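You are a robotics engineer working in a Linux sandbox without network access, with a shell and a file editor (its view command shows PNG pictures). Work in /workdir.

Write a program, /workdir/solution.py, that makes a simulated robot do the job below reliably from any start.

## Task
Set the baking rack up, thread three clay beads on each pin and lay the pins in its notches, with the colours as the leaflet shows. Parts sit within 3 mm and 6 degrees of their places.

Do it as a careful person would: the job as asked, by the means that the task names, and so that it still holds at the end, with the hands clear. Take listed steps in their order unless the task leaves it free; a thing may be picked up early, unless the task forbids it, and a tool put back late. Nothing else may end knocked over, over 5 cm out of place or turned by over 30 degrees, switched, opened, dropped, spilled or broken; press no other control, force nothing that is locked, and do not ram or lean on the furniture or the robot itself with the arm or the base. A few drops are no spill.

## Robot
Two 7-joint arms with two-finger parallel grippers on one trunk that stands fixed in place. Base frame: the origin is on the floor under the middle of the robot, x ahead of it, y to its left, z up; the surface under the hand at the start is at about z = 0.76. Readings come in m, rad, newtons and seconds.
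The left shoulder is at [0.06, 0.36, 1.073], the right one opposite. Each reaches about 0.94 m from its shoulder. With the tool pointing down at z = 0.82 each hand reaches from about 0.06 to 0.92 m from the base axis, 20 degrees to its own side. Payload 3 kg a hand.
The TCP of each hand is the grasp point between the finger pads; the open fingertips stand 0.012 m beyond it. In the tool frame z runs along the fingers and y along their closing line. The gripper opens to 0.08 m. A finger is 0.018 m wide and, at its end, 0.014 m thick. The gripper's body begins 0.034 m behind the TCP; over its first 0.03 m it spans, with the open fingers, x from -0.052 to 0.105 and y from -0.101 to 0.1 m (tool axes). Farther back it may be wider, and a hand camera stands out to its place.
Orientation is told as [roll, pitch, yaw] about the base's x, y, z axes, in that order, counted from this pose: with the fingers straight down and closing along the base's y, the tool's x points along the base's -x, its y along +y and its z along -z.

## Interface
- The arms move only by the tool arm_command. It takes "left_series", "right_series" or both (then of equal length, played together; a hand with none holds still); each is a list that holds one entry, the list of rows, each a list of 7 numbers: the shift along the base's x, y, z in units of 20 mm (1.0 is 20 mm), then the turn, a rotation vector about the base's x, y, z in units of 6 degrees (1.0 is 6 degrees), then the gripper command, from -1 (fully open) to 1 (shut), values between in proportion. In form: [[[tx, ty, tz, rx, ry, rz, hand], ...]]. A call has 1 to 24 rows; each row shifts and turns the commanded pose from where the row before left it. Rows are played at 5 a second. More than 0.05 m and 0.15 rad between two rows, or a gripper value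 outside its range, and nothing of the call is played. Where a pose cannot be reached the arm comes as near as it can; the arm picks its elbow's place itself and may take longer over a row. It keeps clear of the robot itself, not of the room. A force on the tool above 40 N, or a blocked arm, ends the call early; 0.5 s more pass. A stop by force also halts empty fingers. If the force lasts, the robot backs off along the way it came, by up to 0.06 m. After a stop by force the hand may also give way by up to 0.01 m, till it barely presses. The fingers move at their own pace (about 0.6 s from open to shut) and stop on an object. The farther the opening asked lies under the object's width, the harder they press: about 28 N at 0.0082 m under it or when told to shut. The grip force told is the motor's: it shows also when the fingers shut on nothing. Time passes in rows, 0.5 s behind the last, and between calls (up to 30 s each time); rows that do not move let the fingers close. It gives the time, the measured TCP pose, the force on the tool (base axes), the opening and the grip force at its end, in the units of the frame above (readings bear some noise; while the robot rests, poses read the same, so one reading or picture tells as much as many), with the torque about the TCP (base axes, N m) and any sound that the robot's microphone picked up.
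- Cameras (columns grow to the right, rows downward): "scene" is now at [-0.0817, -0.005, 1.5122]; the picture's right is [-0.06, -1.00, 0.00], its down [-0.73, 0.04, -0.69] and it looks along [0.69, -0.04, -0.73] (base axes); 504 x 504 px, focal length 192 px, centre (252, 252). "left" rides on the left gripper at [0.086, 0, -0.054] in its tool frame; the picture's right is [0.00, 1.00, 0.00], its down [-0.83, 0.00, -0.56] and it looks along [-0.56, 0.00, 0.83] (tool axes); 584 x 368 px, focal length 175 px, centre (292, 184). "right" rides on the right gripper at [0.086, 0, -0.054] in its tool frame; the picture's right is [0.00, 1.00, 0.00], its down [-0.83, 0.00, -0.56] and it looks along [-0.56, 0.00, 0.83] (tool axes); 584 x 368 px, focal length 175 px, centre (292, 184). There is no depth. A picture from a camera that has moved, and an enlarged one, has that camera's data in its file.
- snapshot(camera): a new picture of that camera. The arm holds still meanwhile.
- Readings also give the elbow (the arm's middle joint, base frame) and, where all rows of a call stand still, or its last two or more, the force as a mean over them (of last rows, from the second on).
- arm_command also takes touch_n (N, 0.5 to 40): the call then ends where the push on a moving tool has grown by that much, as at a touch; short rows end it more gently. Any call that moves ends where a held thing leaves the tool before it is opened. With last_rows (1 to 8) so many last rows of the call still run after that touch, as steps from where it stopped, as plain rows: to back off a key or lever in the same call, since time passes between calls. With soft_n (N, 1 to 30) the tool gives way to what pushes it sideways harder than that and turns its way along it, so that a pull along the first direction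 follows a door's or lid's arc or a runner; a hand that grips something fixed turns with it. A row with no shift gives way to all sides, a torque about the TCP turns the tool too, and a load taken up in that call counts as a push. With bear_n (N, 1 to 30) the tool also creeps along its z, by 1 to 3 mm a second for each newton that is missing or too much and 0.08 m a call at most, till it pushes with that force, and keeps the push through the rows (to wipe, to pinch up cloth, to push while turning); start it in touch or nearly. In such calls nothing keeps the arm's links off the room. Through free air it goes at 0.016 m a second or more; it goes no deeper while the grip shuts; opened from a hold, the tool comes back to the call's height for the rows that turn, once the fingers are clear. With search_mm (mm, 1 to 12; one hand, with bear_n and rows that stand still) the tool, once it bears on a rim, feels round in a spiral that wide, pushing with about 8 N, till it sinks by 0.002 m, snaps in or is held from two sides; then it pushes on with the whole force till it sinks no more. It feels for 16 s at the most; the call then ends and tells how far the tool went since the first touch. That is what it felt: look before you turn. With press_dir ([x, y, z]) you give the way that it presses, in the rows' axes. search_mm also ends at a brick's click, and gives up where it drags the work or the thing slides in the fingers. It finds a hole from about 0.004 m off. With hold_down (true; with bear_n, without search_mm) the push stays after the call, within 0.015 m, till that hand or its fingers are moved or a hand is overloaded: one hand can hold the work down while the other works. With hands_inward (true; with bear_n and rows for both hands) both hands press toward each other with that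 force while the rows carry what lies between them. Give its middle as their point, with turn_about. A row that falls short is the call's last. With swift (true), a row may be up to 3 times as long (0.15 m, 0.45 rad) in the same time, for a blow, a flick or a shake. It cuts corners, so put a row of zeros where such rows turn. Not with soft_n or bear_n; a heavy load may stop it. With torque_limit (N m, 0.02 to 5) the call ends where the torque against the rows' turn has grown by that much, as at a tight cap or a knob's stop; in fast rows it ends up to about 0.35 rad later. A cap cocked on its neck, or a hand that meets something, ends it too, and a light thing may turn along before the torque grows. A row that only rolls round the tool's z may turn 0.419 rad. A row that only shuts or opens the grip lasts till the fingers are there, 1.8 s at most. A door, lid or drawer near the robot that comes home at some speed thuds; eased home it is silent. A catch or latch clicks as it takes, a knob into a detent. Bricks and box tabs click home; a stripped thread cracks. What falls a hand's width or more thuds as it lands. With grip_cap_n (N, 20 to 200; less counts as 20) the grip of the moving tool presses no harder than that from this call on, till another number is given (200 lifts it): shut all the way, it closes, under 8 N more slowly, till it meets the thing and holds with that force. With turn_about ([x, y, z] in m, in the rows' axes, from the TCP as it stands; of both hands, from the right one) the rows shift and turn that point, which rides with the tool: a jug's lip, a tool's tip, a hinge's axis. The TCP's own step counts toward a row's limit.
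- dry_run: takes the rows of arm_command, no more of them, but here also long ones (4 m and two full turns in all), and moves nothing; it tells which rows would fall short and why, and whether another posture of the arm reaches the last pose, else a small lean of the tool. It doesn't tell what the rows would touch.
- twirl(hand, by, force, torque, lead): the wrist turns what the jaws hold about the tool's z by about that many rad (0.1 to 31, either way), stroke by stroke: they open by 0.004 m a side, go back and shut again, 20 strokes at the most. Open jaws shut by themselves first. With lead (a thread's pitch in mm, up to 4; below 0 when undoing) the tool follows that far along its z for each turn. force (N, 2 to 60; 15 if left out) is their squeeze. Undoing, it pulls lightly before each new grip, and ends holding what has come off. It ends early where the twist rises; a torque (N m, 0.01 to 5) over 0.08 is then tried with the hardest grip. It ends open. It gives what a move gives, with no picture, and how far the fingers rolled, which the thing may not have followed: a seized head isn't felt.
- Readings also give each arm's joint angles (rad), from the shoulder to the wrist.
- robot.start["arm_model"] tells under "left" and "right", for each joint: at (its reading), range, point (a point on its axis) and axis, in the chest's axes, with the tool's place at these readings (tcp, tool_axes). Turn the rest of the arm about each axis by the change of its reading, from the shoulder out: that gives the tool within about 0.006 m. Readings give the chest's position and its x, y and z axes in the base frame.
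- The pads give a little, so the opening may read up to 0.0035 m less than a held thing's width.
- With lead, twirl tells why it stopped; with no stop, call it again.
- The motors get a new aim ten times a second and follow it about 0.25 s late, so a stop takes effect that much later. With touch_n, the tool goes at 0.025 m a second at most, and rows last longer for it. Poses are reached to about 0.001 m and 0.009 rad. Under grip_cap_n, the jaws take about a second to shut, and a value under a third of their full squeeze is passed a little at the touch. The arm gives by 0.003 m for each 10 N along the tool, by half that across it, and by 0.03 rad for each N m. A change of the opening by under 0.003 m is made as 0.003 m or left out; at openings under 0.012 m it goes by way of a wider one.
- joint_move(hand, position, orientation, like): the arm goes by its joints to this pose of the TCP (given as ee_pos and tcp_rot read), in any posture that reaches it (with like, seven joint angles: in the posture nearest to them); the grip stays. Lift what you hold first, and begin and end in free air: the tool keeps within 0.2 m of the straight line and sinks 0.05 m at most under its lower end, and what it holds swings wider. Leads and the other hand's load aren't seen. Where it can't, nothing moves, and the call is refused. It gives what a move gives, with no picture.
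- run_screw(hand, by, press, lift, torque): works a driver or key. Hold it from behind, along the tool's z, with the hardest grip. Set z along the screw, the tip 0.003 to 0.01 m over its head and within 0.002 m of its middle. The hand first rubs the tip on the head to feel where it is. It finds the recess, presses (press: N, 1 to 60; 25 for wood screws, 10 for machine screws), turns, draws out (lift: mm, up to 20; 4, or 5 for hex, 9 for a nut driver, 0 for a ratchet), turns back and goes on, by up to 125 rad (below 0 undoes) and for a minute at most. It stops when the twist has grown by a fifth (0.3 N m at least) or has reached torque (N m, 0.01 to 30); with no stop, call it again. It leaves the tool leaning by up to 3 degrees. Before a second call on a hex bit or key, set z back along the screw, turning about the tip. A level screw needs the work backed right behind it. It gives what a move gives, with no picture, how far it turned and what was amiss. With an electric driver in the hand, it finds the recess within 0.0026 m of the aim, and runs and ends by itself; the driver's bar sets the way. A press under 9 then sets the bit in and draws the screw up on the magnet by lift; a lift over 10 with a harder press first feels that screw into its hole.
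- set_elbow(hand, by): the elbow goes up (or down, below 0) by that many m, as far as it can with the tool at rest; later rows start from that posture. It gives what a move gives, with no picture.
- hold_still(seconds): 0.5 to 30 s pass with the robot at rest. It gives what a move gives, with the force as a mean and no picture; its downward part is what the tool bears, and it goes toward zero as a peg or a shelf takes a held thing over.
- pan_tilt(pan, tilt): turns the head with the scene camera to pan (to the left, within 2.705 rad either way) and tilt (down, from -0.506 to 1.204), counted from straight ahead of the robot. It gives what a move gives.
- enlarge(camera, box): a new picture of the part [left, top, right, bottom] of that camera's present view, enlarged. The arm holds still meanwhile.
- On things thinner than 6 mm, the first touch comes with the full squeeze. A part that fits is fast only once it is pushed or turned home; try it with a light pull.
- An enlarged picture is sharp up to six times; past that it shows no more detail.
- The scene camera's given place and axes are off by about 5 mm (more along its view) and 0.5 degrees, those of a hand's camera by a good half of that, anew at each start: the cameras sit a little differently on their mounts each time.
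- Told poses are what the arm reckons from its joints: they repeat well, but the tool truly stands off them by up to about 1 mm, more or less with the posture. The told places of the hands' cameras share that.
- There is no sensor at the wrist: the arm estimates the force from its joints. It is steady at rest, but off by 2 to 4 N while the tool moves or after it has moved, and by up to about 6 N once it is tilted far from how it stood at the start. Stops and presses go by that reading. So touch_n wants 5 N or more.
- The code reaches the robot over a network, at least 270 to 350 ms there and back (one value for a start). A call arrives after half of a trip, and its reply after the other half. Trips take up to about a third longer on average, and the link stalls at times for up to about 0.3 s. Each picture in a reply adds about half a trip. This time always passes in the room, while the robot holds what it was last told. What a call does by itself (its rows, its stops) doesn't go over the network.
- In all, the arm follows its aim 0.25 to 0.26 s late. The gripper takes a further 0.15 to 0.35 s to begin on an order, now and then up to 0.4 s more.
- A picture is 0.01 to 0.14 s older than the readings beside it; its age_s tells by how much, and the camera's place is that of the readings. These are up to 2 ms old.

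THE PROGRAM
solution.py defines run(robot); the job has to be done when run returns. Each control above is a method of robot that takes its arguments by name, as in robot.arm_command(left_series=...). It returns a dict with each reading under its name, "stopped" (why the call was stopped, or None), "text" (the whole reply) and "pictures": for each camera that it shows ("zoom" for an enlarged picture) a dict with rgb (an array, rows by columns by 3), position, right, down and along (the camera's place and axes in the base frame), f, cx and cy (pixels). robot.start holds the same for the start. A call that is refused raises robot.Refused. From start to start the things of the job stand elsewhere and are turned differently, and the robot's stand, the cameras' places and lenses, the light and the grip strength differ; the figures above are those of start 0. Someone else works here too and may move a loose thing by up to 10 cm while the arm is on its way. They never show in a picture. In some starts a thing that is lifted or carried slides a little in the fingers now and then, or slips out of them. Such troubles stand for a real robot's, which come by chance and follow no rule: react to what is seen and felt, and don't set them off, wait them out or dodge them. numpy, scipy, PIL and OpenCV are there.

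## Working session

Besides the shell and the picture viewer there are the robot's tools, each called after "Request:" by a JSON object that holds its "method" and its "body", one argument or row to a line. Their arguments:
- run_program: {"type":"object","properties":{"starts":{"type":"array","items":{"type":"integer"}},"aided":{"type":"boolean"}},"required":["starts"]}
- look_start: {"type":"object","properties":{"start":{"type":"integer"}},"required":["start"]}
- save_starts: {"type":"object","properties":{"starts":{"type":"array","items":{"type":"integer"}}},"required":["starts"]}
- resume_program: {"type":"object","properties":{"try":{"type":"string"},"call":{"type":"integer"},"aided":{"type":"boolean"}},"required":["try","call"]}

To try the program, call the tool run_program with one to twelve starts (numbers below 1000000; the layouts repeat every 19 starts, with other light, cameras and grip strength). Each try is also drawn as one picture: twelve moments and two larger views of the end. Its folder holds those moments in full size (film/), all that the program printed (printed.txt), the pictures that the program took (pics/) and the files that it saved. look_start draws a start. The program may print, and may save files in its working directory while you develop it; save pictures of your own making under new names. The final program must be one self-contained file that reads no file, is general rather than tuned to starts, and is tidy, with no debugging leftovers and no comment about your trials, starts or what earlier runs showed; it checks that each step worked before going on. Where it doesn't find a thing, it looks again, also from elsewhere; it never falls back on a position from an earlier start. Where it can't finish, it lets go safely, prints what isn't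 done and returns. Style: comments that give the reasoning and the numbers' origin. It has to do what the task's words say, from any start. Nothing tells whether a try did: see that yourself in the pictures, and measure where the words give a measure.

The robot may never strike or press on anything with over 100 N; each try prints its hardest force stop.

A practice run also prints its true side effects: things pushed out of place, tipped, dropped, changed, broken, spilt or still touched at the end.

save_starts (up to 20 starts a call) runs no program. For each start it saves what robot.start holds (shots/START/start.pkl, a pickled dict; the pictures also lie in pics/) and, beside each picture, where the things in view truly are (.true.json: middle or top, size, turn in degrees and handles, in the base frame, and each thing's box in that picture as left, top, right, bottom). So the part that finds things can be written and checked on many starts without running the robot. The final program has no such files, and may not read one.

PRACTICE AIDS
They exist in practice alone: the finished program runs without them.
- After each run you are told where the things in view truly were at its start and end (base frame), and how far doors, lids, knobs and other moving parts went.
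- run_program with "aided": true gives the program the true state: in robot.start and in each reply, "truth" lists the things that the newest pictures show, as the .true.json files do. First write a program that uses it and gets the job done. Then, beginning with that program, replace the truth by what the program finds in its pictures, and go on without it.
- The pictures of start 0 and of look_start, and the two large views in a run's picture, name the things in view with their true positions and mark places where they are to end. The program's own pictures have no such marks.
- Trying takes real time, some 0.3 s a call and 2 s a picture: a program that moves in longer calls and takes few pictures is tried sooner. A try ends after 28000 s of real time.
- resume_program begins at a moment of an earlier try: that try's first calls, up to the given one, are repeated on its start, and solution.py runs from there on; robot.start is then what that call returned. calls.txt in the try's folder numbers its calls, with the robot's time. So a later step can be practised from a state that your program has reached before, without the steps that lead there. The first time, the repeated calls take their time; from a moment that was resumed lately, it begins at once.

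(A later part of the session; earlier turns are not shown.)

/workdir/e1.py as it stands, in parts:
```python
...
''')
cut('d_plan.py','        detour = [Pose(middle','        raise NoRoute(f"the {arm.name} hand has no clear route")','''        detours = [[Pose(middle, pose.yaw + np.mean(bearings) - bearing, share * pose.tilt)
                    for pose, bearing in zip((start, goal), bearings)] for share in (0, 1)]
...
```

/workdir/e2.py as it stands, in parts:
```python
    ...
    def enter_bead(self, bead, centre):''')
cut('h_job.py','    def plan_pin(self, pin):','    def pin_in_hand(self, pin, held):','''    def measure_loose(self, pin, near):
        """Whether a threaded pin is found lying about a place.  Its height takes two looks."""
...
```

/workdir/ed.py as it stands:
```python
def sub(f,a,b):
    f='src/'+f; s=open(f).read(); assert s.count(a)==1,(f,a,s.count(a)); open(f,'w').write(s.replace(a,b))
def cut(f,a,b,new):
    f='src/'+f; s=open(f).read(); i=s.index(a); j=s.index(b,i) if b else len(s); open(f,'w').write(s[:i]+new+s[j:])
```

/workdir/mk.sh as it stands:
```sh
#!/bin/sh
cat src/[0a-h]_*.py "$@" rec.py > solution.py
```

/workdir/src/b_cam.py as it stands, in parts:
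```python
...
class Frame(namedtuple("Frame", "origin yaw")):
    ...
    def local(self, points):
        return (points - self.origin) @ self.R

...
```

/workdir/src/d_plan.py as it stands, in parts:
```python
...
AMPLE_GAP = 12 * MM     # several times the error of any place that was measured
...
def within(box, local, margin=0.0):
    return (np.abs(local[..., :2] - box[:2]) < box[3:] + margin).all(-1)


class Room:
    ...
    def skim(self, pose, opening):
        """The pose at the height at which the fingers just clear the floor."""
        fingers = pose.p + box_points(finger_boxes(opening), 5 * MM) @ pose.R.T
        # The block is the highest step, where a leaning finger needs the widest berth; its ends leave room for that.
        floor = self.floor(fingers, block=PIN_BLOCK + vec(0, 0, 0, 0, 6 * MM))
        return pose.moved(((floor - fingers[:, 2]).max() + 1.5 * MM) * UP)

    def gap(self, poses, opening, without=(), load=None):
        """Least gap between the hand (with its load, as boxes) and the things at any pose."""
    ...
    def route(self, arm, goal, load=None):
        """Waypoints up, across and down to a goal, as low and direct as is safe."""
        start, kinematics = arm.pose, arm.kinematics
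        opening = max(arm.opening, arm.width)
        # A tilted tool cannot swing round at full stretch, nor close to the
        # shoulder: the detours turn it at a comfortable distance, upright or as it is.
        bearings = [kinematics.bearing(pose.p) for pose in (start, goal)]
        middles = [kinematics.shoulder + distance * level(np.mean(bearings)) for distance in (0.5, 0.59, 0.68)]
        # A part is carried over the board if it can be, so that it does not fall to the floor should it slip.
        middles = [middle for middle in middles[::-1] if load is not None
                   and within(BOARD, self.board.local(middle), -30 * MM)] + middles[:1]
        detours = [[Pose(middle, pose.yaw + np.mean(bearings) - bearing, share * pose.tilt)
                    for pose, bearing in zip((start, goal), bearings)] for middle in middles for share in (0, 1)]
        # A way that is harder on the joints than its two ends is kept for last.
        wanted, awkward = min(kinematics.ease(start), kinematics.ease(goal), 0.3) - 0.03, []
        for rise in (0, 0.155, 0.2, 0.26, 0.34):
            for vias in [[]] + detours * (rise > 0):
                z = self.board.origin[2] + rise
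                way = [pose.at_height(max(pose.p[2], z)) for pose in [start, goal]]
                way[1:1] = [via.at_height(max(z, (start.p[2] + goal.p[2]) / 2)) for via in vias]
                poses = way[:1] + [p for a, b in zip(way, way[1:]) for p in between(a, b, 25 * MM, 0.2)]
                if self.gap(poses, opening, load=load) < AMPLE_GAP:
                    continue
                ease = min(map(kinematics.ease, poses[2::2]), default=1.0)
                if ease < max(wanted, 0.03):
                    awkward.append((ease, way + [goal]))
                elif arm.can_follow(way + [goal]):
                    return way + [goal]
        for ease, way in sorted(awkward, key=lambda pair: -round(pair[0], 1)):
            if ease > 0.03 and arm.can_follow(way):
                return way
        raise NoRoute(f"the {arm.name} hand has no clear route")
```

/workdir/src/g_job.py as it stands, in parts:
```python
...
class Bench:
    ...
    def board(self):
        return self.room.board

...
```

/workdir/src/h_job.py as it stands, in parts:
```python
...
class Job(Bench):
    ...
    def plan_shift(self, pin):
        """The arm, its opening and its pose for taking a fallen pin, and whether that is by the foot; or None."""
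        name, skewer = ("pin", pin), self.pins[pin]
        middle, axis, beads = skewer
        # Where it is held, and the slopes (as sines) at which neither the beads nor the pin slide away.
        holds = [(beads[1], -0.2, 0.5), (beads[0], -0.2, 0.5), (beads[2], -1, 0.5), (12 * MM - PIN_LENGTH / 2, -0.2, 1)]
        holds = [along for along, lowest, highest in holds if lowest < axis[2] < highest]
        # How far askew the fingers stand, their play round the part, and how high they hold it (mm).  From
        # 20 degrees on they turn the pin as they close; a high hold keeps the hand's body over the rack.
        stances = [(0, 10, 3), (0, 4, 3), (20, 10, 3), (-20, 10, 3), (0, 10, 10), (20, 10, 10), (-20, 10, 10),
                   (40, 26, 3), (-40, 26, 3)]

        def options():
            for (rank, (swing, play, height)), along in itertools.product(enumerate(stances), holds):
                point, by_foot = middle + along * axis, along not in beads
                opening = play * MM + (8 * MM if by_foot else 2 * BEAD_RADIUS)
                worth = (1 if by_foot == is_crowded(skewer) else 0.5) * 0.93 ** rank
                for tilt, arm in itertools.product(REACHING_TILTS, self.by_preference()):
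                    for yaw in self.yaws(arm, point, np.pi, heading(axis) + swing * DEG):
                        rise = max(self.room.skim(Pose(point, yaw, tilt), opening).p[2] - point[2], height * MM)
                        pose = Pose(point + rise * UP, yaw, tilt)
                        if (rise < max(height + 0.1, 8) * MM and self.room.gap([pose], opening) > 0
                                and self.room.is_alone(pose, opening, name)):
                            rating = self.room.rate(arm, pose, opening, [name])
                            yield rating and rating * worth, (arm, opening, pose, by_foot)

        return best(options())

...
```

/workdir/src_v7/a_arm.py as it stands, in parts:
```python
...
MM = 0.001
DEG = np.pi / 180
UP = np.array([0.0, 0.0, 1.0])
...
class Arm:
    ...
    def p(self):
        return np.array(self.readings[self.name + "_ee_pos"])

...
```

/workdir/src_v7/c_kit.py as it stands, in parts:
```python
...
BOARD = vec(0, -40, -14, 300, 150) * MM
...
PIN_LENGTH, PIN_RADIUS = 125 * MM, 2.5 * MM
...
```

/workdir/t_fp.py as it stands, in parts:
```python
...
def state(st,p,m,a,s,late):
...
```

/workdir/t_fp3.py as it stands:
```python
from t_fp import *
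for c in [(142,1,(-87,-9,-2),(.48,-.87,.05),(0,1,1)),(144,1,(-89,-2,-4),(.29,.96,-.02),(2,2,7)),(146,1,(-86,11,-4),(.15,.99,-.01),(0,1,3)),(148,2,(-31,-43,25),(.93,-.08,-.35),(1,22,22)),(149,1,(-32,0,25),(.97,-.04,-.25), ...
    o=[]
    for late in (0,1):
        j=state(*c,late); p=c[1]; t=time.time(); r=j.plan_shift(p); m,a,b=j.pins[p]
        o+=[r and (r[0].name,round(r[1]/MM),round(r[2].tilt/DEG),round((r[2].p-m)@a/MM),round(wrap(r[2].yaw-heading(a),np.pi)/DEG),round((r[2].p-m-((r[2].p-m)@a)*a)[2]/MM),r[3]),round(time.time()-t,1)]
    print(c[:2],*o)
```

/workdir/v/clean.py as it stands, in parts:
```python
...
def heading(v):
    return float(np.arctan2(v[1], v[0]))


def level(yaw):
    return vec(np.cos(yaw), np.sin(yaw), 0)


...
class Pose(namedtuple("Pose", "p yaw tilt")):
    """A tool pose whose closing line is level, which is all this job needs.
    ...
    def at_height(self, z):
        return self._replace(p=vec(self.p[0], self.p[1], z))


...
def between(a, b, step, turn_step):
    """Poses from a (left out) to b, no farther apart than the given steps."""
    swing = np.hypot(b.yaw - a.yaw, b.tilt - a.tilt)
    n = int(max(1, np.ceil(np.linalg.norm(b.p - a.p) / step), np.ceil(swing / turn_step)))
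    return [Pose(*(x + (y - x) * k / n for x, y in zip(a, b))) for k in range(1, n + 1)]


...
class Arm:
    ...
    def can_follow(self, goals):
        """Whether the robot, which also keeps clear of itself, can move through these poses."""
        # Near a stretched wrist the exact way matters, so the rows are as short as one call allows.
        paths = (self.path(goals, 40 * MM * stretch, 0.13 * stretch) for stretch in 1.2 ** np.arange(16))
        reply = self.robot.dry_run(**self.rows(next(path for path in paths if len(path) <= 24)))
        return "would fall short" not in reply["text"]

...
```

```bash
cd /workdir && python3 - <<'E'
from ed import *
cut('d_plan.py','        # A tilted tool cannot swing round at full stretch','        for ease, way in sorted(awkward','''        bearings = [kinematics.bearing(pose.p) for pose in (start, goal)]

        def middle(distance):
            return kinematics.shoulder + distance * level(np.mean(bearings))

        # A tilted tool cannot swing round at full stretch, nor close to the
        # shoulder: the detours turn it at a comfortable distance, upright or as it is.
        def detours(distances):
            return [[Pose(middle(distance), pose.yaw + np.mean(bearings) - bearing, share * pose.tilt)
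                     for pose, bearing in zip((start, goal), bearings)] for distance in distances for share in (0, 1)]

        # A part is carried over the board if it can be, so that it does not fall to the floor should it slip.
        first = [0.5] if load is None else [distance for distance in (0.68, 0.59, 0.5)
                                            if within(BOARD, self.board.local(middle(distance)), -30 * MM)]
        rises = 0.155, 0.2, 0.26, 0.34
        tries = [(0, []), *itertools.product(rises, [[]] + detours(first)),
                 *itertools.product(rises, detours({0.5} - set(first)))]
        # A way that is harder on the joints than its two ends is kept for last.
        wanted, awkward = min(kinematics.ease(start), kinematics.ease(goal), 0.3) - 0.03, []
        for rise, vias in tries:
            z = self.board.origin[2] + rise
            way = [pose.at_height(max(pose.p[2], z)) for pose in [start, goal]]
            way[1:1] = [via.at_height(max(z, (start.p[2] + goal.p[2]) / 2)) for via in vias]
            poses = way[:1] + [p for a, b in zip(way, way[1:]) for p in between(a, b, 25 * MM, 0.2)]
            if self.gap(poses, opening, load=load) < AMPLE_GAP:
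                continue
            ease = min(map(kinematics.ease, poses[2::2]), default=1.0)
            if ease < max(wanted, 0.03):
                awkward.append((ease, way + [goal]))
            elif arm.can_follow(way + [goal]):
                return way + [goal]
''')
sub('h_job.py','''        holds = [(beads[1], -0.2, 0.5), (beads[0], -0.2, 0.5), (beads[2], -1, 0.5), (12 * MM - PIN_LENGTH / 2, -0.2, 1)]
''','''        holds = [(beads[1], -0.3, 0.5), (beads[0], -0.3, 0.5), (beads[2], -1, 0.5), (12 * MM - PIN_LENGTH / 2, -0.3, 1)]
''')
sub('h_job.py','''        # How far askew the fingers stand, their play round the part, and how high they hold it (mm).  From
        # 20 degrees on they turn the pin as they close; a high hold keeps the hand's body over the rack.
        stances = [(0, 10, 3), (0, 4, 3), (20, 10, 3), (-20, 10, 3), (0, 10, 10), (20, 10, 10), (-20, 10, 10),
                   (40, 26, 3), (-40, 26, 3)]
''','''        # How high the fingers hold it and their play round it (mm), and how far askew they stand.  A high
        # hold keeps the hand's body over the rack; from 20 degrees on, the closing fingers turn the pin.
        stances = [*itertools.product((3, 10), (10, 4), (0, 20, -20)), (3, 26, 40), (3, 26, -40)]
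''')
sub('h_job.py','(rank, (swing, play, height))','(rank, (height, play, swing))')
sub('h_job.py','0.93 ** rank','0.95 ** rank')
E
python3 t_fp3.py; python3 t_pins.py | cut -c1-200
```

```text
(142, 1) None 0.6 None 0.6
(144, 1) None 0.6 None 0.6
(146, 1) ('left', 18, 0, -51, 0, 10, True) 0.8 ('left', 18, 0, -51, -20, 10, True) 0.8
(148, 2) None 0.7 None 0.7
(149, 1) ('left', 18, 0, -51, 0, 3, True) 0.2 ('left', 18, 0, -51, 0, 3, True) 0.2
(120, 0) ('right', 32, 0, -17, 0, 5, False) 2.4 ('left', 32, 0, -17, -20, 5, False) 2.4
(120, 1) ('left', 18, 45, -50, 20, 6, True) 1.0 ('left', 18, 0, -50, 0, 5, True) 0.0
(121, 1) ('left', 48, -15, 1, -40, 5, False) 1.9 ('right', 18, 0, -47, -20, 9, True) 1.9
(124, 0) ('left', 32, 0, 3, -20, 6, False) 1.5 ('left', 32, 30, 24, -20, 7, False) 1.6
(126, 0) ('left', 32, -15, -18, -20, 10, False) 1.3 ('left', 32, 30, -18, -20, 10, False) 1.3
(127, 2) ('left', 18, 0, -50, 0, 3, True) 2.4 ('left', 18, 0, -50, 0, 3, True) 2.5
(128, 0) ('left', 18, 0, -48, -20, 10, True) 2.7 ('left', 18, 0, -48, 0, 10, True) 2.2
(128, 2) ('left', 48, 0, 0, -40, 3, False) 0.9 ('left', 48, 0, 0, -40, 3, False) 0.8
(136, 0) None 2.1 ('left', 32, 30, -22, -20, 10, False) 2.4
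(129, 1) ('left', 18, -15, -50, 0, 3, True) 4.3 ('left', 18, -15, -50, 0, 3, True) 4.5
(121, 0) None 0.4 ('right', 18, 0, -47, -20, 4, True) 0.6
(122, 1) None 0.7 None 0.6
0 l t-45 y-38 q6 0.49 e 0.40/0.74 | n3 minq6 0.52 v39 z200   l t-45 y-115 q6 1.71 e 0.33/0.71 | n3 minq6 0.90 v-24 z155   l t-45 y-118 q6 1.56 e 0.81/0.68 | n3 minq6 0.82 v-89 z155
3 l t-45 y65 q6 1.07 e 0.35/0.58 | n5 minq6 0.99 v-76 z200   l t-45 y-87 q6 1.35 e 0.42/0.72 | n3 minq6 1.06 v-24 z155   l t-45 y-104 q6 1.52 e 0.54/0.69 | n3 minq6 0.93 v-89 z155
4 l t-45 y-48 q6 0.68 e 0.51/0.55 | n3 minq6 0.72 v39 z200   l t-45 y-95 q6 1.40 e 0.61/0.75 | n3 minq6 1.04 v-24 z155   l t-45 y-112 q6 1.53 e 0.74/0.75 | n3 minq6 0.90 v-89 z155
7 r t-35 y-53 q6 0.81 e 0.58/0.44 | n3 minq6 0.45 v39 z155   l t-45 y71 q6 1.06 e 0.20/0.44 | n5 minq6 1.00 v-105 z200   l t-45 y-110 q6 1.67 e 0.31/0.72 | n3 minq6 1.01 v-89 z155
8 l t-45 y53 q6 0.79 e 0.39/0.58 | n5 minq6 0.84 v-64 z200   l t-45 y-98 q6 1.54 e 0.29/0.75 | n3 minq6 1.04 v-24 z155   l t-45 y-116 q6 1.66 e 0.48/0.72 | n3 minq6 0.90 v-89 z155
1 r t-45 y-54 q6 0.79 e 0.38/0.59 | n3 minq6 0.83 v40 z200   r t-45 y-57 q6 0.79 e 0.22/0.56 | n3 minq6 0.78 v-25 z155   r t-45 y-30 q6 0.35 e 0.20/0.54 | n3 minq6 0.36 v-89 z155
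10 l t-45 y-60 q6 0.75 e 0.55/0.41 | n3 minq6 0.66 v40 z155   l t-45 y-73 q6 0.89 e 0.64/0.69 | n3 minq6 0.69 v-25 z155   l t-45 y-71 q6 0.85 e 0.61/0.80 | n3 minq6 0.63 v-89 z155
2 l t-45 y-46 q6 0.58 e 0.45/0.71 | n5 minq6 0.44 v40 z155   l t-45 y-108 q6 1.20 e 0.75/0.70 | n3 minq6 0.67 v-25 z155   l t-45 y-111 q6 1.18 e 0.58/0.62 | n3 minq6 0.65 v-90 z155
5 l t-45 y-38 q6 0.50 e 0.40/0.65 | n3 minq6 0.47 v39 z200   l t-45 y-117 q6 1.24 e 0.72/0.54 | n3 minq6 0.64 v-25 z155   l t-45 y-121 q6 1.23 e 0.57/0.42 | n3 minq6 0.94 v-90 z260
9 l t-45 y-48 q6 0.59 e 0.46/0.73 | n3 minq6 0.61 v40 z200   l t-45 y-110 q6 1.31 e 0.89/0.70 | n3 minq6 0.74 v-25 z155   l t-45 y-112 q6 1.27 e 0.86/0.69 | n3 minq6 0.69 v-89 z155
```

```bash
cd /workdir && cat > t_fp4.py <<'E'
from t_fp import *
for c in [(142,1,(-87,-9,-2),(.48,-.87,.05),(0,1,1)),(144,1,(-89,-2,-4),(.29,.96,-.02),(2,2,7))]:
    j=state(*c,1); m,a,b=j.pins[1]; name=('pin',1)
    for along in list(b)+[-.05]:
      for sw in (0,20,-20):
        op=(26 if along in b else 12)*MM; pt=m+along*a; yaw=heading(a)+sw*DEG
        sk=j.room.skim(Pose(pt,yaw,0.),op).p[2]-pt[2]; pose=Pose(pt+10*MM*UP,yaw,0.)
        print(c[0],round(along/MM),sw,(j.board.local(pt)/MM).round(),'skim',round(sk/MM,1),'gap',round(j.room.gap([pose],op)/MM,1),{str(k):round(j.room.gap([pose],op,[x for x in j.room.things if x!=k])/MM,1) for k in j.room.things if k!='leaflet'})
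E
python3 t_fp4.py | cut -c1-200 | head -24
```

```text
142 -23 0 [-98.  11.  -3.] skim 24.7 gap -1000.0 {"('side', 0)": -1000.0, "('side', 1)": -1000.0, "('pin', 0)": -1000.0, "('pin', 1)": -1000.0, "('pin', 2)": -1000.0}
142 -23 20 [-98.  11.  -3.] skim 24.7 gap -1000.0 {"('side', 0)": -1000.0, "('side', 1)": -1000.0, "('pin', 0)": -1000.0, "('pin', 1)": -1000.0, "('pin', 2)": -1000.0}
142 -23 -20 [-98.  11.  -3.] skim 24.7 gap -1000.0 {"('side', 0)": -1000.0, "('side', 1)": -1000.0, "('pin', 0)": -1000.0, "('pin', 1)": -1000.0, "('pin', 2)": -1000.0}
142 -2 0 [-88.  -7.  -2.] skim 15.6 gap -1000.0 {"('side', 0)": -1000.0, "('side', 1)": -1000.0, "('pin', 0)": -1000.0, "('pin', 1)": -1000.0, "('pin', 2)": -1000.0}
142 -2 20 [-88.  -7.  -2.] skim 15.6 gap -1000.0 {"('side', 0)": -1000.0, "('side', 1)": -1000.0, "('pin', 0)": -1000.0, "('pin', 1)": -1000.0, "('pin', 2)": -1000.0}
142 -2 -20 [-88.  -7.  -2.] skim 15.6 gap -1000.0 {"('side', 0)": -1000.0, "('side', 1)": -1000.0, "('pin', 0)": -1000.0, "('pin', 1)": -1000.0, "('pin', 2)": -1000.0}
142 18 0 [-78. -25.  -1.] skim 14.6 gap -1000.0 {"('side', 0)": -1000.0, "('side', 1)": -1000.0, "('pin', 0)": -1000.0, "('pin', 1)": -1000.0, "('pin', 2)": -1000.0}
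142 18 20 [-78. -25.  -1.] skim 14.6 gap -1000.0 {"('side', 0)": -1000.0, "('side', 1)": -1000.0, "('pin', 0)": -1000.0, "('pin', 1)": -1000.0, "('pin', 2)": -1000.0}
142 18 -20 [-78. -25.  -1.] skim 14.6 gap -1000.0 {"('side', 0)": -1000.0, "('side', 1)": -1000.0, "('pin', 0)": -1000.0, "('pin', 1)": -1000.0, "('pin', 2)": -1000.0}
142 -50 0 [-111.   35.   -5.] skim 26.0 gap -1000.0 {"('side', 0)": -1000.0, "('side', 1)": -1000.0, "('pin', 0)": -1000.0, "('pin', 1)": -1000.0, "('pin', 2)": -1000.0}
142 -50 20 [-111.   35.   -5.] skim 26.0 gap -1000.0 {"('side', 0)": -1000.0, "('side', 1)": -1000.0, "('pin', 0)": -1000.0, "('pin', 1)": -1000.0, "('pin', 2)": -1000.0}
142 -50 -20 [-111.   35.   -5.] skim 26.0 gap -1000.0 {"('side', 0)": -1000.0, "('side', 1)": -1000.0, "('pin', 0)": -1000.0, "('pin', 1)": -1000.0, "('pin', 2)": -1000.0}
144 -21 0 [-95. -22.  -4.] skim 25.1 gap -1000.0 {"('side', 0)": -1000.0, "('side', 1)": -1000.0, "('pin', 0)": -1000.0, "('pin', 1)": -1000.0, "('pin', 2)": -1000.0}
144 -21 20 [-95. -22.  -4.] skim 25.1 gap -1000.0 {"('side', 0)": -1000.0, "('side', 1)": -1000.0, "('pin', 0)": -1000.0, "('pin', 1)": -1000.0, "('pin', 2)": -1000.0}
144 -21 -20 [-95. -22.  -4.] skim 25.1 gap -1000.0 {"('side', 0)": -1000.0, "('side', 1)": -1000.0, "('pin', 0)": -1000.0, "('pin', 1)": -1000.0, "('pin', 2)": -1000.0}
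144 -1 0 [-89.  -3.  -4.] skim 17.5 gap -1000.0 {"('side', 0)": -1000.0, "('side', 1)": -1000.0, "('pin', 0)": -1000.0, "('pin', 1)": -1000.0, "('pin', 2)": -1000.0}
144 -1 20 [-89.  -3.  -4.] skim 17.5 gap -1000.0 {"('side', 0)": -1000.0, "('side', 1)": -1000.0, "('pin', 0)": -1000.0, "('pin', 1)": -1000.0, "('pin', 2)": -1000.0}
144 -1 -20 [-89.  -3.  -4.] skim 17.5 gap -1000.0 {"('side', 0)": -1000.0, "('side', 1)": -1000.0, "('pin', 0)": -1000.0, "('pin', 1)": -1000.0, "('pin', 2)": -1000.0}
144 24 0 [-82.  21.  -4.] skim 18.0 gap -1000.0 {"('side', 0)": -1000.0, "('side', 1)": -1000.0, "('pin', 0)": -1000.0, "('pin', 1)": -1000.0, "('pin', 2)": -1000.0}
144 24 20 [-82.  21.  -4.] skim 18.0 gap -1000.0 {"('side', 0)": -1000.0, "('side', 1)": -1000.0, "('pin', 0)": -1000.0, "('pin', 1)": -1000.0, "('pin', 2)": -1000.0}
144 24 -20 [-82.  21.  -4.] skim 18.0 gap -1000.0 {"('side', 0)": -1000.0, "('side', 1)": -1000.0, "('pin', 0)": -1000.0, "('pin', 1)": -1000.0, "('pin', 2)": -1000.0}
144 -50 0 [-103.  -50.   -3.] skim 24.5 gap -1000.0 {"('side', 0)": -1000.0, "('side', 1)": -1000.0, "('pin', 0)": -1000.0, "('pin', 1)": -1000.0, "('pin', 2)": -1000.0}
144 -50 20 [-103.  -50.   -3.] skim 24.5 gap -1000.0 {"('side', 0)": -1000.0, "('side', 1)": -1000.0, "('pin', 0)": -1000.0, "('pin', 1)": -1000.0, "('pin', 2)": -1000.0}
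144 -50 -20 [-103.  -50.   -3.] skim 24.5 gap -1000.0 {"('side', 0)": -1000.0, "('side', 1)": -1000.0, "('pin', 0)": -1000.0, "('pin', 1)": -1000.0, "('pin', 2)": -1000.0}
```

```bash
cd /workdir && python3 final.py v/clean.py && ./mk.sh
```

```text
2580 lines; over 120: 0 max 120
```

Request:
{"method": "run_program", "body": {
  "starts": [150,151,152,153,154,155,156,157,158,159,160,161],
  "aided": true
}}

```text
start 150: the program ran to its end; ended at 1111 s after 588 calls; force stops 0; side effects: none; picture: runs/049_start150/film.png
truly, at the start (base frame, m): notched rack side middle [0.884, 0.198, 0.797], turned -135.0 degrees; notched rack side middle [0.856, 0.17, 0.797], turned -135.0 degrees; bead pin middle [0.757, 0.163, 0.835], turned -135.0 degrees; clay bead middle [0.612, 0.029, 0.779], turned -129.0 degrees; clay bead middle [0.636, -0.091, 0.779], turned 57.0 degrees; clay bead middle [0.525, -0.081, 0.779], turned 147.0 degrees; bead pin middle [0.803, 0.117, 0.835], turned -135.0 degrees; clay bead middle [0.595, -0.241, 0.779], turned 27.0 degrees; clay bead middle [0.402, -0.072, 0.779], turned -64.0 degrees; clay bead middle [0.481, 0.044, 0.77], turned 119.0 degrees; bead pin middle [0.849, 0.071, 0.835], turned -135.0 degrees; clay bead middle [0.583, 0.147, 0.77], turned 72.0 degrees; clay bead middle [0.461, -0.147, 0.779], turned 174.0 degrees; clay bead middle [0.523, -0.146, 0.779], turned -56.0 degrees; bead board middle [0.693, 0.028, 0.775], turned -135.0 degrees; baking rack base middle [0.721, 0.0, 0.776], turned -135.0 degrees
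truly, at the end (base frame, m): notched rack side middle [0.749, 0.027, 0.797], turned -135.0 degrees; notched rack side middle [0.694, -0.027, 0.797], turned -135.0 degrees; bead pin middle [0.693, 0.028, 0.809], turned 135.0 degrees; clay bead middle [0.764, -0.014, 0.809], turned 135.0 degrees; clay bead middle [0.75, -0.028, 0.809], turned -45.0 degrees; clay bead middle [0.735, -0.042, 0.809], turned -45.0 degrees; bead pin middle [0.721, 0.0, 0.809], turned 135.0 degrees; clay bead middle [0.736, 0.014, 0.809], turned 135.0 degrees; clay bead middle [0.722, 0.0, 0.809], turned -45.0 degrees; clay bead middle [0.708, -0.014, 0.809], turned 135.0 degrees; bead pin middle [0.75, -0.029, 0.809], turned 135.0 degrees; clay bead middle [0.707, 0.042, 0.809], turned -45.0 degrees; clay bead middle [0.693, 0.028, 0.809], turned -45.0 degrees; clay bead middle [0.679, 0.014, 0.809], turned -45.0 degrees
The rack is set up and all three pins lie in it.

start 151: the program ran to its end; ended at 1043 s after 567 calls; force stops 0; side effects: none; picture: runs/049_start151/film.png
truly, at the start (base frame, m): notched rack side middle [0.813, 0.127, 0.797], turned -135.0 degrees; notched rack side middle [0.785, 0.099, 0.797], turned -135.0 degrees; bead pin middle [0.686, 0.092, 0.835], turned -135.0 degrees; clay bead middle [0.477, -0.005, 0.779], turned 117.0 degrees; clay bead middle [0.506, 0.027, 0.779], turned -8.0 degrees; clay bead middle [0.407, -0.01, 0.77], turned 32.0 degrees; bead pin middle [0.732, 0.046, 0.835], turned -135.0 degrees; clay bead middle [0.422, -0.336, 0.77], turned -60.0 degrees; clay bead middle [0.462, -0.188, 0.779], turned 42.0 degrees; clay bead middle [0.528, -0.029, 0.779], turned -148.0 degrees; bead pin middle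 [0.778, 0.0, 0.835], turned -135.0 degrees; clay bead middle [0.588, 0.078, 0.779], turned 79.0 degrees; clay bead middle [0.418, -0.213, 0.779], turned -52.0 degrees; clay bead middle [0.596, -0.163, 0.779], turned -150.0 degrees; bead rack leaflet middle [0.799, -0.273, 0.893], turned -132.0 degrees; baking rack base middle [0.651, -0.071, 0.776], turned -135.0 degrees
truly, at the end (base frame, m): notched rack side middle [0.678, -0.044, 0.797], turned -135.0 degrees; notched rack side middle [0.623, -0.098, 0.797], turned -135.0 degrees; bead pin middle [0.622, -0.042, 0.809], turned -46.0 degrees; clay bead middle [0.693, -0.085, 0.809], turned 134.0 degrees; clay bead middle [0.679, -0.099, 0.809], turned -46.0 degrees; clay bead middle [0.664, -0.113, 0.809], turned 134.0 degrees; bead pin middle [0.65, -0.07, 0.809], turned 134.0 degrees; clay bead middle [0.665, -0.057, 0.809], turned -46.0 degrees; clay bead middle [0.65, -0.071, 0.809], turned -46.0 degrees; clay bead middle [0.636, -0.085, 0.809], turned 134.0 degrees; bead pin middle [0.679, -0.099, 0.809], turned 134.0 degrees; clay bead middle [0.636, -0.028, 0.809], turned -46.0 degrees; clay bead middle [0.622, -0.042, 0.809], turned -46.0 degrees; clay bead middle [0.607, -0.056, 0.809], turned 134.0 degrees; kitchen scale tare button middle [0.445, -0.876, 0.929], slid to -0.0 (shut 0.0, open 0.002)
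truly, parts that move: kitchen scale tare button slides from 0 (shut) to 2 (open) mm: -0 at the start, -0 to -0 on the way, -0 at the end
The rack is set up and all three pins lie in it.

start 152: the program ran to its end; ended at 1177 s after 622 calls; force stops 0; side effects: none; picture: runs/049_start152/film.png
truly, at the start (base frame, m): notched rack side middle [0.813, 0.198, 0.797], turned -135.0 degrees; notched rack side middle [0.785, 0.17, 0.797], turned -135.0 degrees; bead pin middle [0.686, 0.163, 0.835], turned -135.0 degrees; clay bead middle [0.407, -0.013, 0.779], turned -52.0 degrees; clay bead middle [0.459, 0.106, 0.77], turned -134.0 degrees; clay bead middle [0.573, 0.172, 0.779], turned -41.0 degrees; bead pin middle [0.732, 0.117, 0.835], turned -135.0 degrees; clay bead middle [0.513, -0.226, 0.779], turned 22.0 degrees; clay bead middle [0.39, -0.24, 0.77], turned -62.0 degrees; clay bead middle [0.43, -0.072, 0.779], turned -17.0 degrees; bead pin middle [0.778, 0.071, 0.835], turned -135.0 degrees; clay bead middle [0.51, 0.148, 0.77], turned -9.0 degrees; clay bead middle [0.598, -0.094, 0.779], turned 1.0 degrees; clay bead middle [0.527, -0.169, 0.779], turned 157.0 degrees; bead board middle [0.622, 0.028, 0.775], turned -135.0 degrees; baking rack base middle [0.651, 0.0, 0.776], turned -135.0 degrees
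truly, at the end (base frame, m): notched rack side middle [0.678, 0.027, 0.797], turned -135.0 degrees; notched rack side middle [0.623, -0.027, 0.797], turned -135.0 degrees; bead pin middle [0.623, 0.028, 0.809], turned 135.0 degrees; clay bead middle [0.693, -0.014, 0.809], turned -46.0 degrees; clay bead middle [0.679, -0.028, 0.809], turned -46.0 degrees; clay bead middle [0.664, -0.042, 0.809], turned 135.0 degrees; bead pin middle [0.65, 0.0, 0.809], turned 134.0 degrees; clay bead middle [0.666, 0.015, 0.809], turned -46.0 degrees; clay bead middle [0.65, 0.0, 0.809], turned 134.0 degrees; clay bead middle [0.636, -0.014, 0.809], turned 134.0 degrees; bead pin middle [0.679, -0.028, 0.809], turned 134.0 degrees; clay bead middle [0.637, 0.042, 0.809], turned -45.0 degrees; clay bead middle [0.623, 0.028, 0.809], turned 135.0 degrees; clay bead middle [0.609, 0.014, 0.809], turned 135.0 degrees; kitchen scale tare button middle [0.445, -0.805, 0.929], slid to -0.0 (shut 0.0, open 0.002)
truly, parts that move: kitchen scale tare button slides from 0 (shut) to 2 (open) mm: -0 at the start, -0 to -0 on the way, -0 at the end
The rack is set up and all three pins lie in it.

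start 153: the program ran to its end; ended at 1093 s after 580 calls; force stops 0; side effects: none; picture: runs/049_start153/film.png
truly, at the start (base frame, m): notched rack side middle [0.635, 0.265, 0.797], turned -90.0 degrees; notched rack side middle [0.635, 0.225, 0.797], turned -90.0 degrees; bead pin middle [0.57, 0.15, 0.835], turned -90.0 degrees; clay bead middle [0.448, -0.086, 0.77], turned 68.0 degrees; clay bead middle [0.583, -0.247, 0.779], turned -13.0 degrees; clay bead middle [0.553, -0.056, 0.779], turned 36.0 degrees; bead pin middle [0.635, 0.15, 0.835], turned -90.0 degrees; clay bead middle [0.506, 0.018, 0.779], turned -9.0 degrees; clay bead middle [0.509, -0.236, 0.779], turned 46.0 degrees; clay bead middle [0.508, -0.068, 0.779], turned -38.0 degrees; bead pin middle [0.7, 0.15, 0.835], turned -90.0 degrees; clay bead middle [0.776, -0.299, 0.77], turned -49.0 degrees; clay bead middle [0.631, -0.224, 0.779], turned -76.0 degrees; clay bead middle [0.635, -0.113, 0.779], turned 73.0 degrees; bead board middle [0.62, 0.01, 0.775], turned -90.0 degrees; baking rack base middle [0.66, 0.01, 0.776], turned -90.0 degrees
truly, at the end (base frame, m): notched rack side middle [0.66, 0.048, 0.797], turned -90.0 degrees; notched rack side middle [0.66, -0.029, 0.797], turned -90.0 degrees; bead pin middle [0.62, 0.009, 0.809], turned -180.0 degrees; clay bead middle [0.699, 0.029, 0.809], turned -180.0 degrees; clay bead middle [0.7, 0.009, 0.809], turned -91.0 degrees; clay bead middle [0.7, -0.011, 0.809], turned -180.0 degrees; bead pin middle [0.66, 0.01, 0.809], turned -180.0 degrees; clay bead middle [0.66, 0.029, 0.809], turned 180.0 degrees; clay bead middle [0.66, 0.009, 0.809], turned 180.0 degrees; clay bead middle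 [0.66, -0.011, 0.809], turned 180.0 degrees; bead pin middle [0.7, 0.008, 0.809], turned -180.0 degrees; clay bead middle [0.62, 0.031, 0.809], turned -180.0 degrees; clay bead middle [0.619, 0.01, 0.809], turned 0.0 degrees; clay bead middle [0.62, -0.01, 0.809], turned -180.0 degrees
The rack is set up and all three pins lie in it.

start 154: the program ran to its end; ended at 1161 s after 615 calls; force stops 0; side effects: none; picture: runs/049_start154/film.png
truly, at the start (base frame, m): notched rack side middle [0.485, 0.615, 0.797], turned -90.0 degrees; notched rack side middle [0.485, 0.575, 0.797], turned -90.0 degrees; bead pin middle [0.42, 0.5, 0.835], turned -90.0 degrees; clay bead middle [0.362, 0.432, 0.779], turned 54.0 degrees; clay bead middle [0.422, 0.273, 0.779], turned 84.0 degrees; clay bead middle [0.306, 0.272, 0.77], turned 167.0 degrees; bead pin middle [0.485, 0.5, 0.835], turned -90.0 degrees; clay bead middle [0.361, 0.309, 0.779], turned 23.0 degrees; clay bead middle [0.5, 0.114, 0.779], turned -38.0 degrees; clay bead middle [0.59, 0.07, 0.779], turned 62.0 degrees; bead pin middle [0.55, 0.5, 0.835], turned -90.0 degrees; clay bead middle [0.544, 0.461, 0.779], turned 144.0 degrees; clay bead middle [0.445, 0.098, 0.779], turned -109.0 degrees; clay bead middle [0.497, 0.065, 0.779], turned 75.0 degrees; bead board middle [0.47, 0.36, 0.775], turned -90.0 degrees; baking rack base middle [0.51, 0.36, 0.776], turned -90.0 degrees
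truly, at the end (base frame, m): notched rack side middle [0.51, 0.399, 0.797], turned -90.0 degrees; notched rack side middle [0.51, 0.321, 0.797], turned -90.0 degrees; bead pin middle [0.469, 0.359, 0.809], turned 0.0 degrees; clay bead middle [0.55, 0.38, 0.809], turned 0.0 degrees; clay bead middle [0.55, 0.36, 0.809], turned 1.0 degrees; clay bead middle [0.55, 0.34, 0.809], turned -180.0 degrees; bead pin middle [0.51, 0.359, 0.809], turned 0.0 degrees; clay bead middle [0.509, 0.38, 0.809], turned 0.0 degrees; clay bead middle [0.51, 0.36, 0.809], turned 0.0 degrees; clay bead middle [0.51, 0.34, 0.809], turned 180.0 degrees; bead pin middle [0.55, 0.359, 0.809], turned 0.0 degrees; clay bead middle [0.469, 0.379, 0.809], turned 0.0 degrees; clay bead middle [0.47, 0.359, 0.809], turned 0.0 degrees; clay bead middle [0.469, 0.339, 0.809], turned -180.0 degrees
Trying again: bead 3 of the near pin is no longer as it was.
The rack is set up and all three pins lie in it.

start 155: the program ran to its end; ended at 1211 s after 611 calls; force stops 0; side effects: none; picture: runs/049_start155/film.png
truly, at the start (base frame, m): notched rack side middle [0.884, 0.198, 0.797], turned -135.0 degrees; notched rack side middle [0.856, 0.17, 0.797], turned -135.0 degrees; bead pin middle [0.757, 0.163, 0.835], turned -135.0 degrees; clay bead middle [0.797, 0.17, 0.779], turned 51.0 degrees; clay bead middle [0.622, 0.05, 0.779], turned 28.0 degrees; bead pin middle [0.803, 0.117, 0.835], turned -135.0 degrees; clay bead middle [0.487, -0.237, 0.77], turned -97.0 degrees; clay bead middle [0.405, -0.013, 0.77], turned 55.0 degrees; clay bead middle [0.535, -0.074, 0.779], turned -9.0 degrees; bead pin middle [0.849, 0.071, 0.835], turned -135.0 degrees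; clay bead middle [0.71, 0.129, 0.779], turned 24.0 degrees; clay bead middle [0.518, 0.1, 0.77], turned -168.0 degrees; clay bead middle [0.541, 0.036, 0.779], turned -5.0 degrees; bead rack leaflet middle [0.867, -0.204, 0.893], turned -132.0 degrees; baking rack base middle [0.721, 0.0, 0.776], turned -135.0 degrees; bead board middle [0.693, 0.028, 0.775], turned -135.0 degrees
truly, at the end (base frame, m): notched rack side middle [0.75, 0.026, 0.797], turned -135.0 degrees; notched rack side middle [0.695, -0.028, 0.797], turned -135.0 degrees; bead pin middle [0.694, 0.027, 0.809], turned 135.0 degrees; clay bead middle [0.764, -0.015, 0.809], turned 135.0 degrees; clay bead middle [0.75, -0.03, 0.809], turned -44.0 degrees; clay bead middle [0.736, -0.044, 0.809], turned -45.0 degrees; bead pin middle [0.722, -0.001, 0.809], turned 135.0 degrees; clay bead middle [0.737, 0.013, 0.809], turned -45.0 degrees; clay bead middle [0.722, -0.001, 0.809], turned -45.0 degrees; clay bead middle [0.708, -0.015, 0.809], turned 135.0 degrees; bead pin middle [0.75, -0.029, 0.809], turned 135.0 degrees; clay bead middle [0.709, 0.041, 0.809], turned -45.0 degrees; clay bead middle [0.694, 0.027, 0.809], turned -45.0 degrees; clay bead middle [0.68, 0.013, 0.809], turned -45.0 degrees
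The rack is set up and all three pins lie in it.

start 156: the program ran to its end; ended at 919 s after 551 calls; force stops 0; side effects: none; picture: runs/049_start156/film.png
truly, at the start (base frame, m): notched rack side middle [0.813, 0.127, 0.797], turned -135.0 degrees; notched rack side middle [0.785, 0.099, 0.797], turned -135.0 degrees; bead pin middle [0.686, 0.092, 0.835], turned -135.0 degrees; clay bead middle [0.528, -0.102, 0.779], turned 32.0 degrees; clay bead middle [0.558, -0.216, 0.779], turned -156.0 degrees; clay bead middle [0.481, -0.093, 0.779], turned 120.0 degrees; bead pin middle [0.732, 0.046, 0.835], turned -135.0 degrees; clay bead middle [0.455, -0.286, 0.779], turned 163.0 degrees; clay bead middle [0.451, -0.03, 0.779], turned 86.0 degrees; clay bead middle [0.479, -0.231, 0.779], turned 133.0 degrees; bead pin middle [0.778, 0.0, 0.835], turned -135.0 degrees; clay bead middle [0.504, -0.307, 0.779], turned 167.0 degrees; clay bead middle [0.472, 0.054, 0.77], turned -146.0 degrees; burnt clay offcut middle [0.611, -0.506, 0.764], turned -83.0 degrees; burnt clay offcut middle [0.651, -0.495, 0.766], turned -135.0 degrees; baking rack base middle [0.651, -0.071, 0.776], turned -135.0 degrees
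truly, at the end (base frame, m): notched rack side middle [0.678, -0.044, 0.797], turned -135.0 degrees; notched rack side middle [0.623, -0.098, 0.797], turned -135.0 degrees; bead pin middle [0.622, -0.042, 0.809], turned -45.0 degrees; clay bead middle [0.693, -0.086, 0.809], turned -45.0 degrees; clay bead middle [0.679, -0.1, 0.809], turned 135.0 degrees; clay bead middle [0.665, -0.114, 0.809], turned 135.0 degrees; bead pin middle [0.651, -0.07, 0.809], turned 135.0 degrees; clay bead middle [0.665, -0.056, 0.809], turned -45.0 degrees; clay bead middle [0.65, -0.071, 0.809], turned 135.0 degrees; clay bead middle [0.636, -0.085, 0.809], turned 135.0 degrees; bead pin middle [0.678, -0.1, 0.809], turned 135.0 degrees; clay bead middle [0.636, -0.028, 0.809], turned -45.0 degrees; clay bead middle [0.622, -0.043, 0.809], turned 135.0 degrees; clay bead middle [0.607, -0.057, 0.809], turned -45.0 degrees
Trying again: bead 2 of the middle pin is no longer as it was.
The rack is set up and all three pins lie in it.

start 157: the program ran to its end; ended at 1231 s after 616 calls; force stops 0; side effects: none; picture: runs/049_start157/film.png
truly, at the start (base frame, m): notched rack side middle [0.435, 0.665, 0.797], turned -90.0 degrees; notched rack side middle [0.435, 0.625, 0.797], turned -90.0 degrees; bead pin middle [0.37, 0.55, 0.835], turned -90.0 degrees; clay bead middle [0.494, 0.177, 0.779], turned -9.0 degrees; clay bead middle [0.315, 0.407, 0.779], turned 110.0 degrees; clay bead middle [0.461, 0.593, 0.779], turned -153.0 degrees; bead pin middle [0.435, 0.55, 0.835], turned -90.0 degrees; clay bead middle [0.275, 0.074, 0.77], turned 76.0 degrees; clay bead middle [0.612, 0.16, 0.77], turned 151.0 degrees; clay bead middle [0.354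, 0.224, 0.779], turned 23.0 degrees; bead pin middle [0.5, 0.55, 0.835], turned -90.0 degrees; clay bead middle [0.284, 0.449, 0.779], turned 171.0 degrees; clay bead middle [0.503, 0.118, 0.779], turned -32.0 degrees; clay bead middle [0.297, 0.189, 0.779], turned -101.0 degrees; bead board middle [0.42, 0.41, 0.775], turned -90.0 degrees; baking rack base middle [0.46, 0.41, 0.776], turned -90.0 degrees
truly, at the end (base frame, m): notched rack side middle [0.46, 0.448, 0.797], turned -90.0 degrees; notched rack side middle [0.46, 0.372, 0.797], turned -90.0 degrees; bead pin middle [0.42, 0.41, 0.809], turned 0.0 degrees; clay bead middle [0.5, 0.43, 0.809], turned 0.0 degrees; clay bead middle [0.501, 0.41, 0.809], turned 0.0 degrees; clay bead middle [0.5, 0.39, 0.809], turned 1.0 degrees; bead pin middle [0.46, 0.41, 0.809], turned 0.0 degrees; clay bead middle [0.46, 0.43, 0.809], turned -180.0 degrees; clay bead middle [0.46, 0.409, 0.809], turned -180.0 degrees; clay bead middle [0.46, 0.389, 0.809], turned 0.0 degrees; bead pin middle [0.5, 0.41, 0.809], turned 0.0 degrees; clay bead middle [0.42, 0.43, 0.809], turned -180.0 degrees; clay bead middle [0.42, 0.41, 0.809], turned 0.0 degrees; clay bead middle [0.42, 0.39, 0.809], turned 0.0 degrees
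The rack is set up and all three pins lie in it.

start 158: the program ran to its end; ended at 1243 s after 641 calls; force stops 0; side effects: none; picture: runs/049_start158/film.png
truly, at the start (base frame, m): notched rack side middle [0.635, 0.265, 0.797], turned -90.0 degrees; notched rack side middle [0.635, 0.225, 0.797], turned -90.0 degrees; bead pin middle [0.57, 0.15, 0.835], turned -90.0 degrees; clay bead middle [0.476, 0.161, 0.779], turned 31.0 degrees; clay bead middle [0.574, -0.258, 0.779], turned 33.0 degrees; clay bead middle [0.672, -0.231, 0.779], turned 146.0 degrees; bead pin middle [0.635, 0.15, 0.835], turned -90.0 degrees; clay bead middle [0.596, -0.168, 0.779], turned 29.0 degrees; clay bead middle [0.785, -0.236, 0.77], turned 87.0 degrees; clay bead middle [0.57, -0.112, 0.779], turned -110.0 degrees; bead pin middle [0.7, 0.15, 0.835], turned -90.0 degrees; clay bead middle [0.508, -0.014, 0.779], turned -55.0 degrees; clay bead middle [0.691, -0.326, 0.77], turned -26.0 degrees; clay bead middle [0.484, -0.084, 0.779], turned -111.0 degrees; baking rack base middle [0.66, 0.01, 0.776], turned -90.0 degrees; bead board middle [0.62, 0.01, 0.775], turned -90.0 degrees
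truly, at the end (base frame, m): notched rack side middle [0.66, 0.048, 0.797], turned -90.0 degrees; notched rack side middle [0.66, -0.029, 0.797], turned -90.0 degrees; bead pin middle [0.62, 0.009, 0.809], turned 180.0 degrees; clay bead middle [0.7, 0.03, 0.809], turned -179.0 degrees; clay bead middle [0.7, 0.008, 0.809], turned 180.0 degrees; clay bead middle [0.7, -0.012, 0.809], turned 180.0 degrees; bead pin middle [0.66, 0.01, 0.809], turned 0.0 degrees; clay bead middle [0.66, 0.03, 0.809], turned 180.0 degrees; clay bead middle [0.66, 0.01, 0.809], turned 180.0 degrees; clay bead middle [0.66, -0.01, 0.809], turned 0.0 degrees; bead pin middle [0.7, 0.008, 0.809], turned 180.0 degrees; clay bead middle [0.62, 0.03, 0.809], turned 180.0 degrees; clay bead middle [0.619, 0.01, 0.809], turned 180.0 degrees; clay bead middle [0.619, -0.01, 0.809], turned 0.0 degrees
The rack is set up and all three pins lie in it.

start 159: the program ran to its end; ended at 1224 s after 641 calls; force stops 0; side effects: none; picture: runs/049_start159/film.png
truly, at the start (base frame, m): notched rack side middle [0.849, 0.092, 0.797], turned -135.0 degrees; notched rack side middle [0.82, 0.064, 0.797], turned -135.0 degrees; bead pin middle [0.721, 0.057, 0.835], turned -135.0 degrees; clay bead middle [0.614, 0.075, 0.779], turned 169.0 degrees; clay bead middle [0.619, 0.01, 0.779], turned 24.0 degrees; clay bead middle [0.382, -0.174, 0.779], turned 41.0 degrees; bead pin middle [0.767, 0.011, 0.835], turned -135.0 degrees; clay bead middle [0.544, 0.005, 0.779], turned -15.0 degrees; clay bead middle [0.508, -0.025, 0.779], turned 35.0 degrees; clay bead middle [0.547, -0.206, 0.779], turned 98.0 degrees; clay bead middle [0.518, -0.278, 0.779], turned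 -59.0 degrees; clay bead middle [0.613, -0.242, 0.779], turned -86.0 degrees; clay bead middle [0.42, -0.253, 0.779], turned -66.0 degrees; bead board middle [0.658, -0.078, 0.775], turned -135.0 degrees; baking rack base middle [0.686, -0.106, 0.776], turned -135.0 degrees; bead rack leaflet middle [0.825, -0.302, 0.893], turned -133.0 degrees
truly, at the end (base frame, m): notched rack side middle [0.713, -0.079, 0.797], turned -135.0 degrees; notched rack side middle [0.659, -0.133, 0.797], turned -135.0 degrees; bead pin middle [0.657, -0.077, 0.809], turned 135.0 degrees; clay bead middle [0.729, -0.118, 0.809], turned 135.0 degrees; clay bead middle [0.714, -0.133, 0.809], turned -45.0 degrees; clay bead middle [0.7, -0.147, 0.809], turned -45.0 degrees; bead pin middle [0.685, -0.106, 0.809], turned 135.0 degrees; clay bead middle [0.7, -0.091, 0.809], turned 135.0 degrees; clay bead middle [0.686, -0.106, 0.809], turned -45.0 degrees; clay bead middle [0.672, -0.119, 0.809], turned 135.0 degrees; bead pin middle [0.714, -0.134, 0.809], turned 135.0 degrees; clay bead middle [0.672, -0.062, 0.809], turned 135.0 degrees; clay bead middle [0.658, -0.077, 0.809], turned -45.0 degrees; clay bead middle [0.643, -0.091, 0.809], turned 135.0 degrees
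The rack is set up and all three pins lie in it.

start 160: the program ran to its end; ended at 1055 s after 583 calls; force stops 0; side effects: none; picture: runs/049_start160/film.png
truly, at the start (base frame, m): notched rack side middle [0.848, 0.163, 0.797], turned -135.0 degrees; notched rack side middle [0.82, 0.135, 0.797], turned -135.0 degrees; bead pin middle [0.721, 0.127, 0.835], turned -135.0 degrees; clay bead middle [0.466, -0.027, 0.779], turned -16.0 degrees; clay bead middle [0.57, 0.016, 0.779], turned -90.0 degrees; bead pin middle [0.767, 0.081, 0.835], turned -135.0 degrees; clay bead middle [0.472, -0.231, 0.779], turned -66.0 degrees; clay bead middle [0.601, 0.132, 0.779], turned 136.0 degrees; clay bead middle [0.535, -0.213, 0.779], turned -9.0 degrees; bead pin middle [0.813, 0.035, 0.835], turned -135.0 degrees; clay bead middle [0.53, -0.293, 0.779], turned 2.0 degrees; clay bead middle [0.49, 0.088, 0.77], turned 24.0 degrees; clay bead middle [0.52, -0.149, 0.779], turned 72.0 degrees; bead rack leaflet middle [0.837, -0.218, 0.893], turned -138.0 degrees; baking rack base middle [0.686, -0.035, 0.776], turned -135.0 degrees; burnt clay offcut middle [0.686, -0.459, 0.766], turned -135.0 degrees
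truly, at the end (base frame, m): notched rack side middle [0.713, -0.008, 0.797], turned -135.0 degrees; notched rack side middle [0.659, -0.062, 0.797], turned -135.0 degrees; bead pin middle [0.657, -0.006, 0.809], turned -45.0 degrees; clay bead middle [0.728, -0.049, 0.809], turned -45.0 degrees; clay bead middle [0.714, -0.063, 0.809], turned -45.0 degrees; clay bead middle [0.7, -0.077, 0.809], turned 135.0 degrees; bead pin middle [0.686, -0.035, 0.809], turned 135.0 degrees; clay bead middle [0.701, -0.021, 0.809], turned -45.0 degrees; clay bead middle [0.686, -0.035, 0.809], turned 135.0 degrees; clay bead middle [0.672, -0.05, 0.809], turned -45.0 degrees; bead pin middle [0.713, -0.064, 0.809], turned 135.0 degrees; clay bead middle [0.671, 0.008, 0.809], turned -45.0 degrees; clay bead middle [0.657, -0.006, 0.809], turned 135.0 degrees; clay bead middle [0.642, -0.022, 0.809], turned 135.0 degrees; kitchen scale tare button middle [0.48, -0.841, 0.929], slid to -0.0 (shut 0.0, open 0.002)
truly, parts that move: kitchen scale tare button slides from 0 (shut) to 2 (open) mm: -0 at the start, -0 to -0 on the way, -0 at the end
Trying again: bead 1 of the middle pin is no longer as it was.
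The rack is set up and all three pins lie in it.

start 161: the program ran to its end; ended at 1145 s after 651 calls; force stops 0; side effects: none; picture: runs/049_start161/film.png
truly, at the start (base frame, m): notched rack side middle [0.585, 0.665, 0.797], turned -90.0 degrees; notched rack side middle [0.585, 0.625, 0.797], turned -90.0 degrees; bead pin middle [0.52, 0.55, 0.835], turned -90.0 degrees; clay bead middle [0.568, 0.096, 0.77], turned 139.0 degrees; clay bead middle [0.407, 0.309, 0.77], turned 12.0 degrees; clay bead middle [0.474, 0.463, 0.779], turned 159.0 degrees; bead pin middle [0.585, 0.55, 0.835], turned -90.0 degrees; clay bead middle [0.655, 0.241, 0.779], turned 10.0 degrees; clay bead middle [0.67, 0.096, 0.77], turned 161.0 degrees; clay bead middle [0.471, 0.132, 0.779], turned -102.0 degrees; bead pin middle [0.65, 0.55, 0.835], turned -90.0 degrees; clay bead middle [0.454, 0.181, 0.779], turned 63.0 degrees; clay bead middle [0.766, 0.144, 0.77], turned 150.0 degrees; clay bead middle [0.408, 0.239, 0.77], turned 119.0 degrees; bead board middle [0.57, 0.41, 0.775], turned -90.0 degrees; baking rack base middle [0.61, 0.41, 0.776], turned -90.0 degrees
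truly, at the end (base frame, m): notched rack side middle [0.61, 0.448, 0.797], turned -90.0 degrees; notched rack side middle [0.61, 0.371, 0.797], turned -90.0 degrees; bead pin middle [0.569, 0.408, 0.809], turned 180.0 degrees; clay bead middle [0.65, 0.429, 0.809], turned 179.0 degrees; clay bead middle [0.65, 0.409, 0.809], turned 179.0 degrees; clay bead middle [0.649, 0.389, 0.809], turned -2.0 degrees; bead pin middle [0.609, 0.409, 0.809], turned 0.0 degrees; clay bead middle [0.61, 0.429, 0.809], turned 0.0 degrees; clay bead middle [0.609, 0.409, 0.809], turned 180.0 degrees; clay bead middle [0.609, 0.389, 0.809], turned 0.0 degrees; bead pin middle [0.65, 0.409, 0.809], turned -1.0 degrees; clay bead middle [0.57, 0.43, 0.809], turned 180.0 degrees; clay bead middle [0.569, 0.409, 0.809], turned 0.0 degrees; clay bead middle [0.569, 0.389, 0.809], turned 180.0 degrees
The rack is set up and all three pins lie in it.
```

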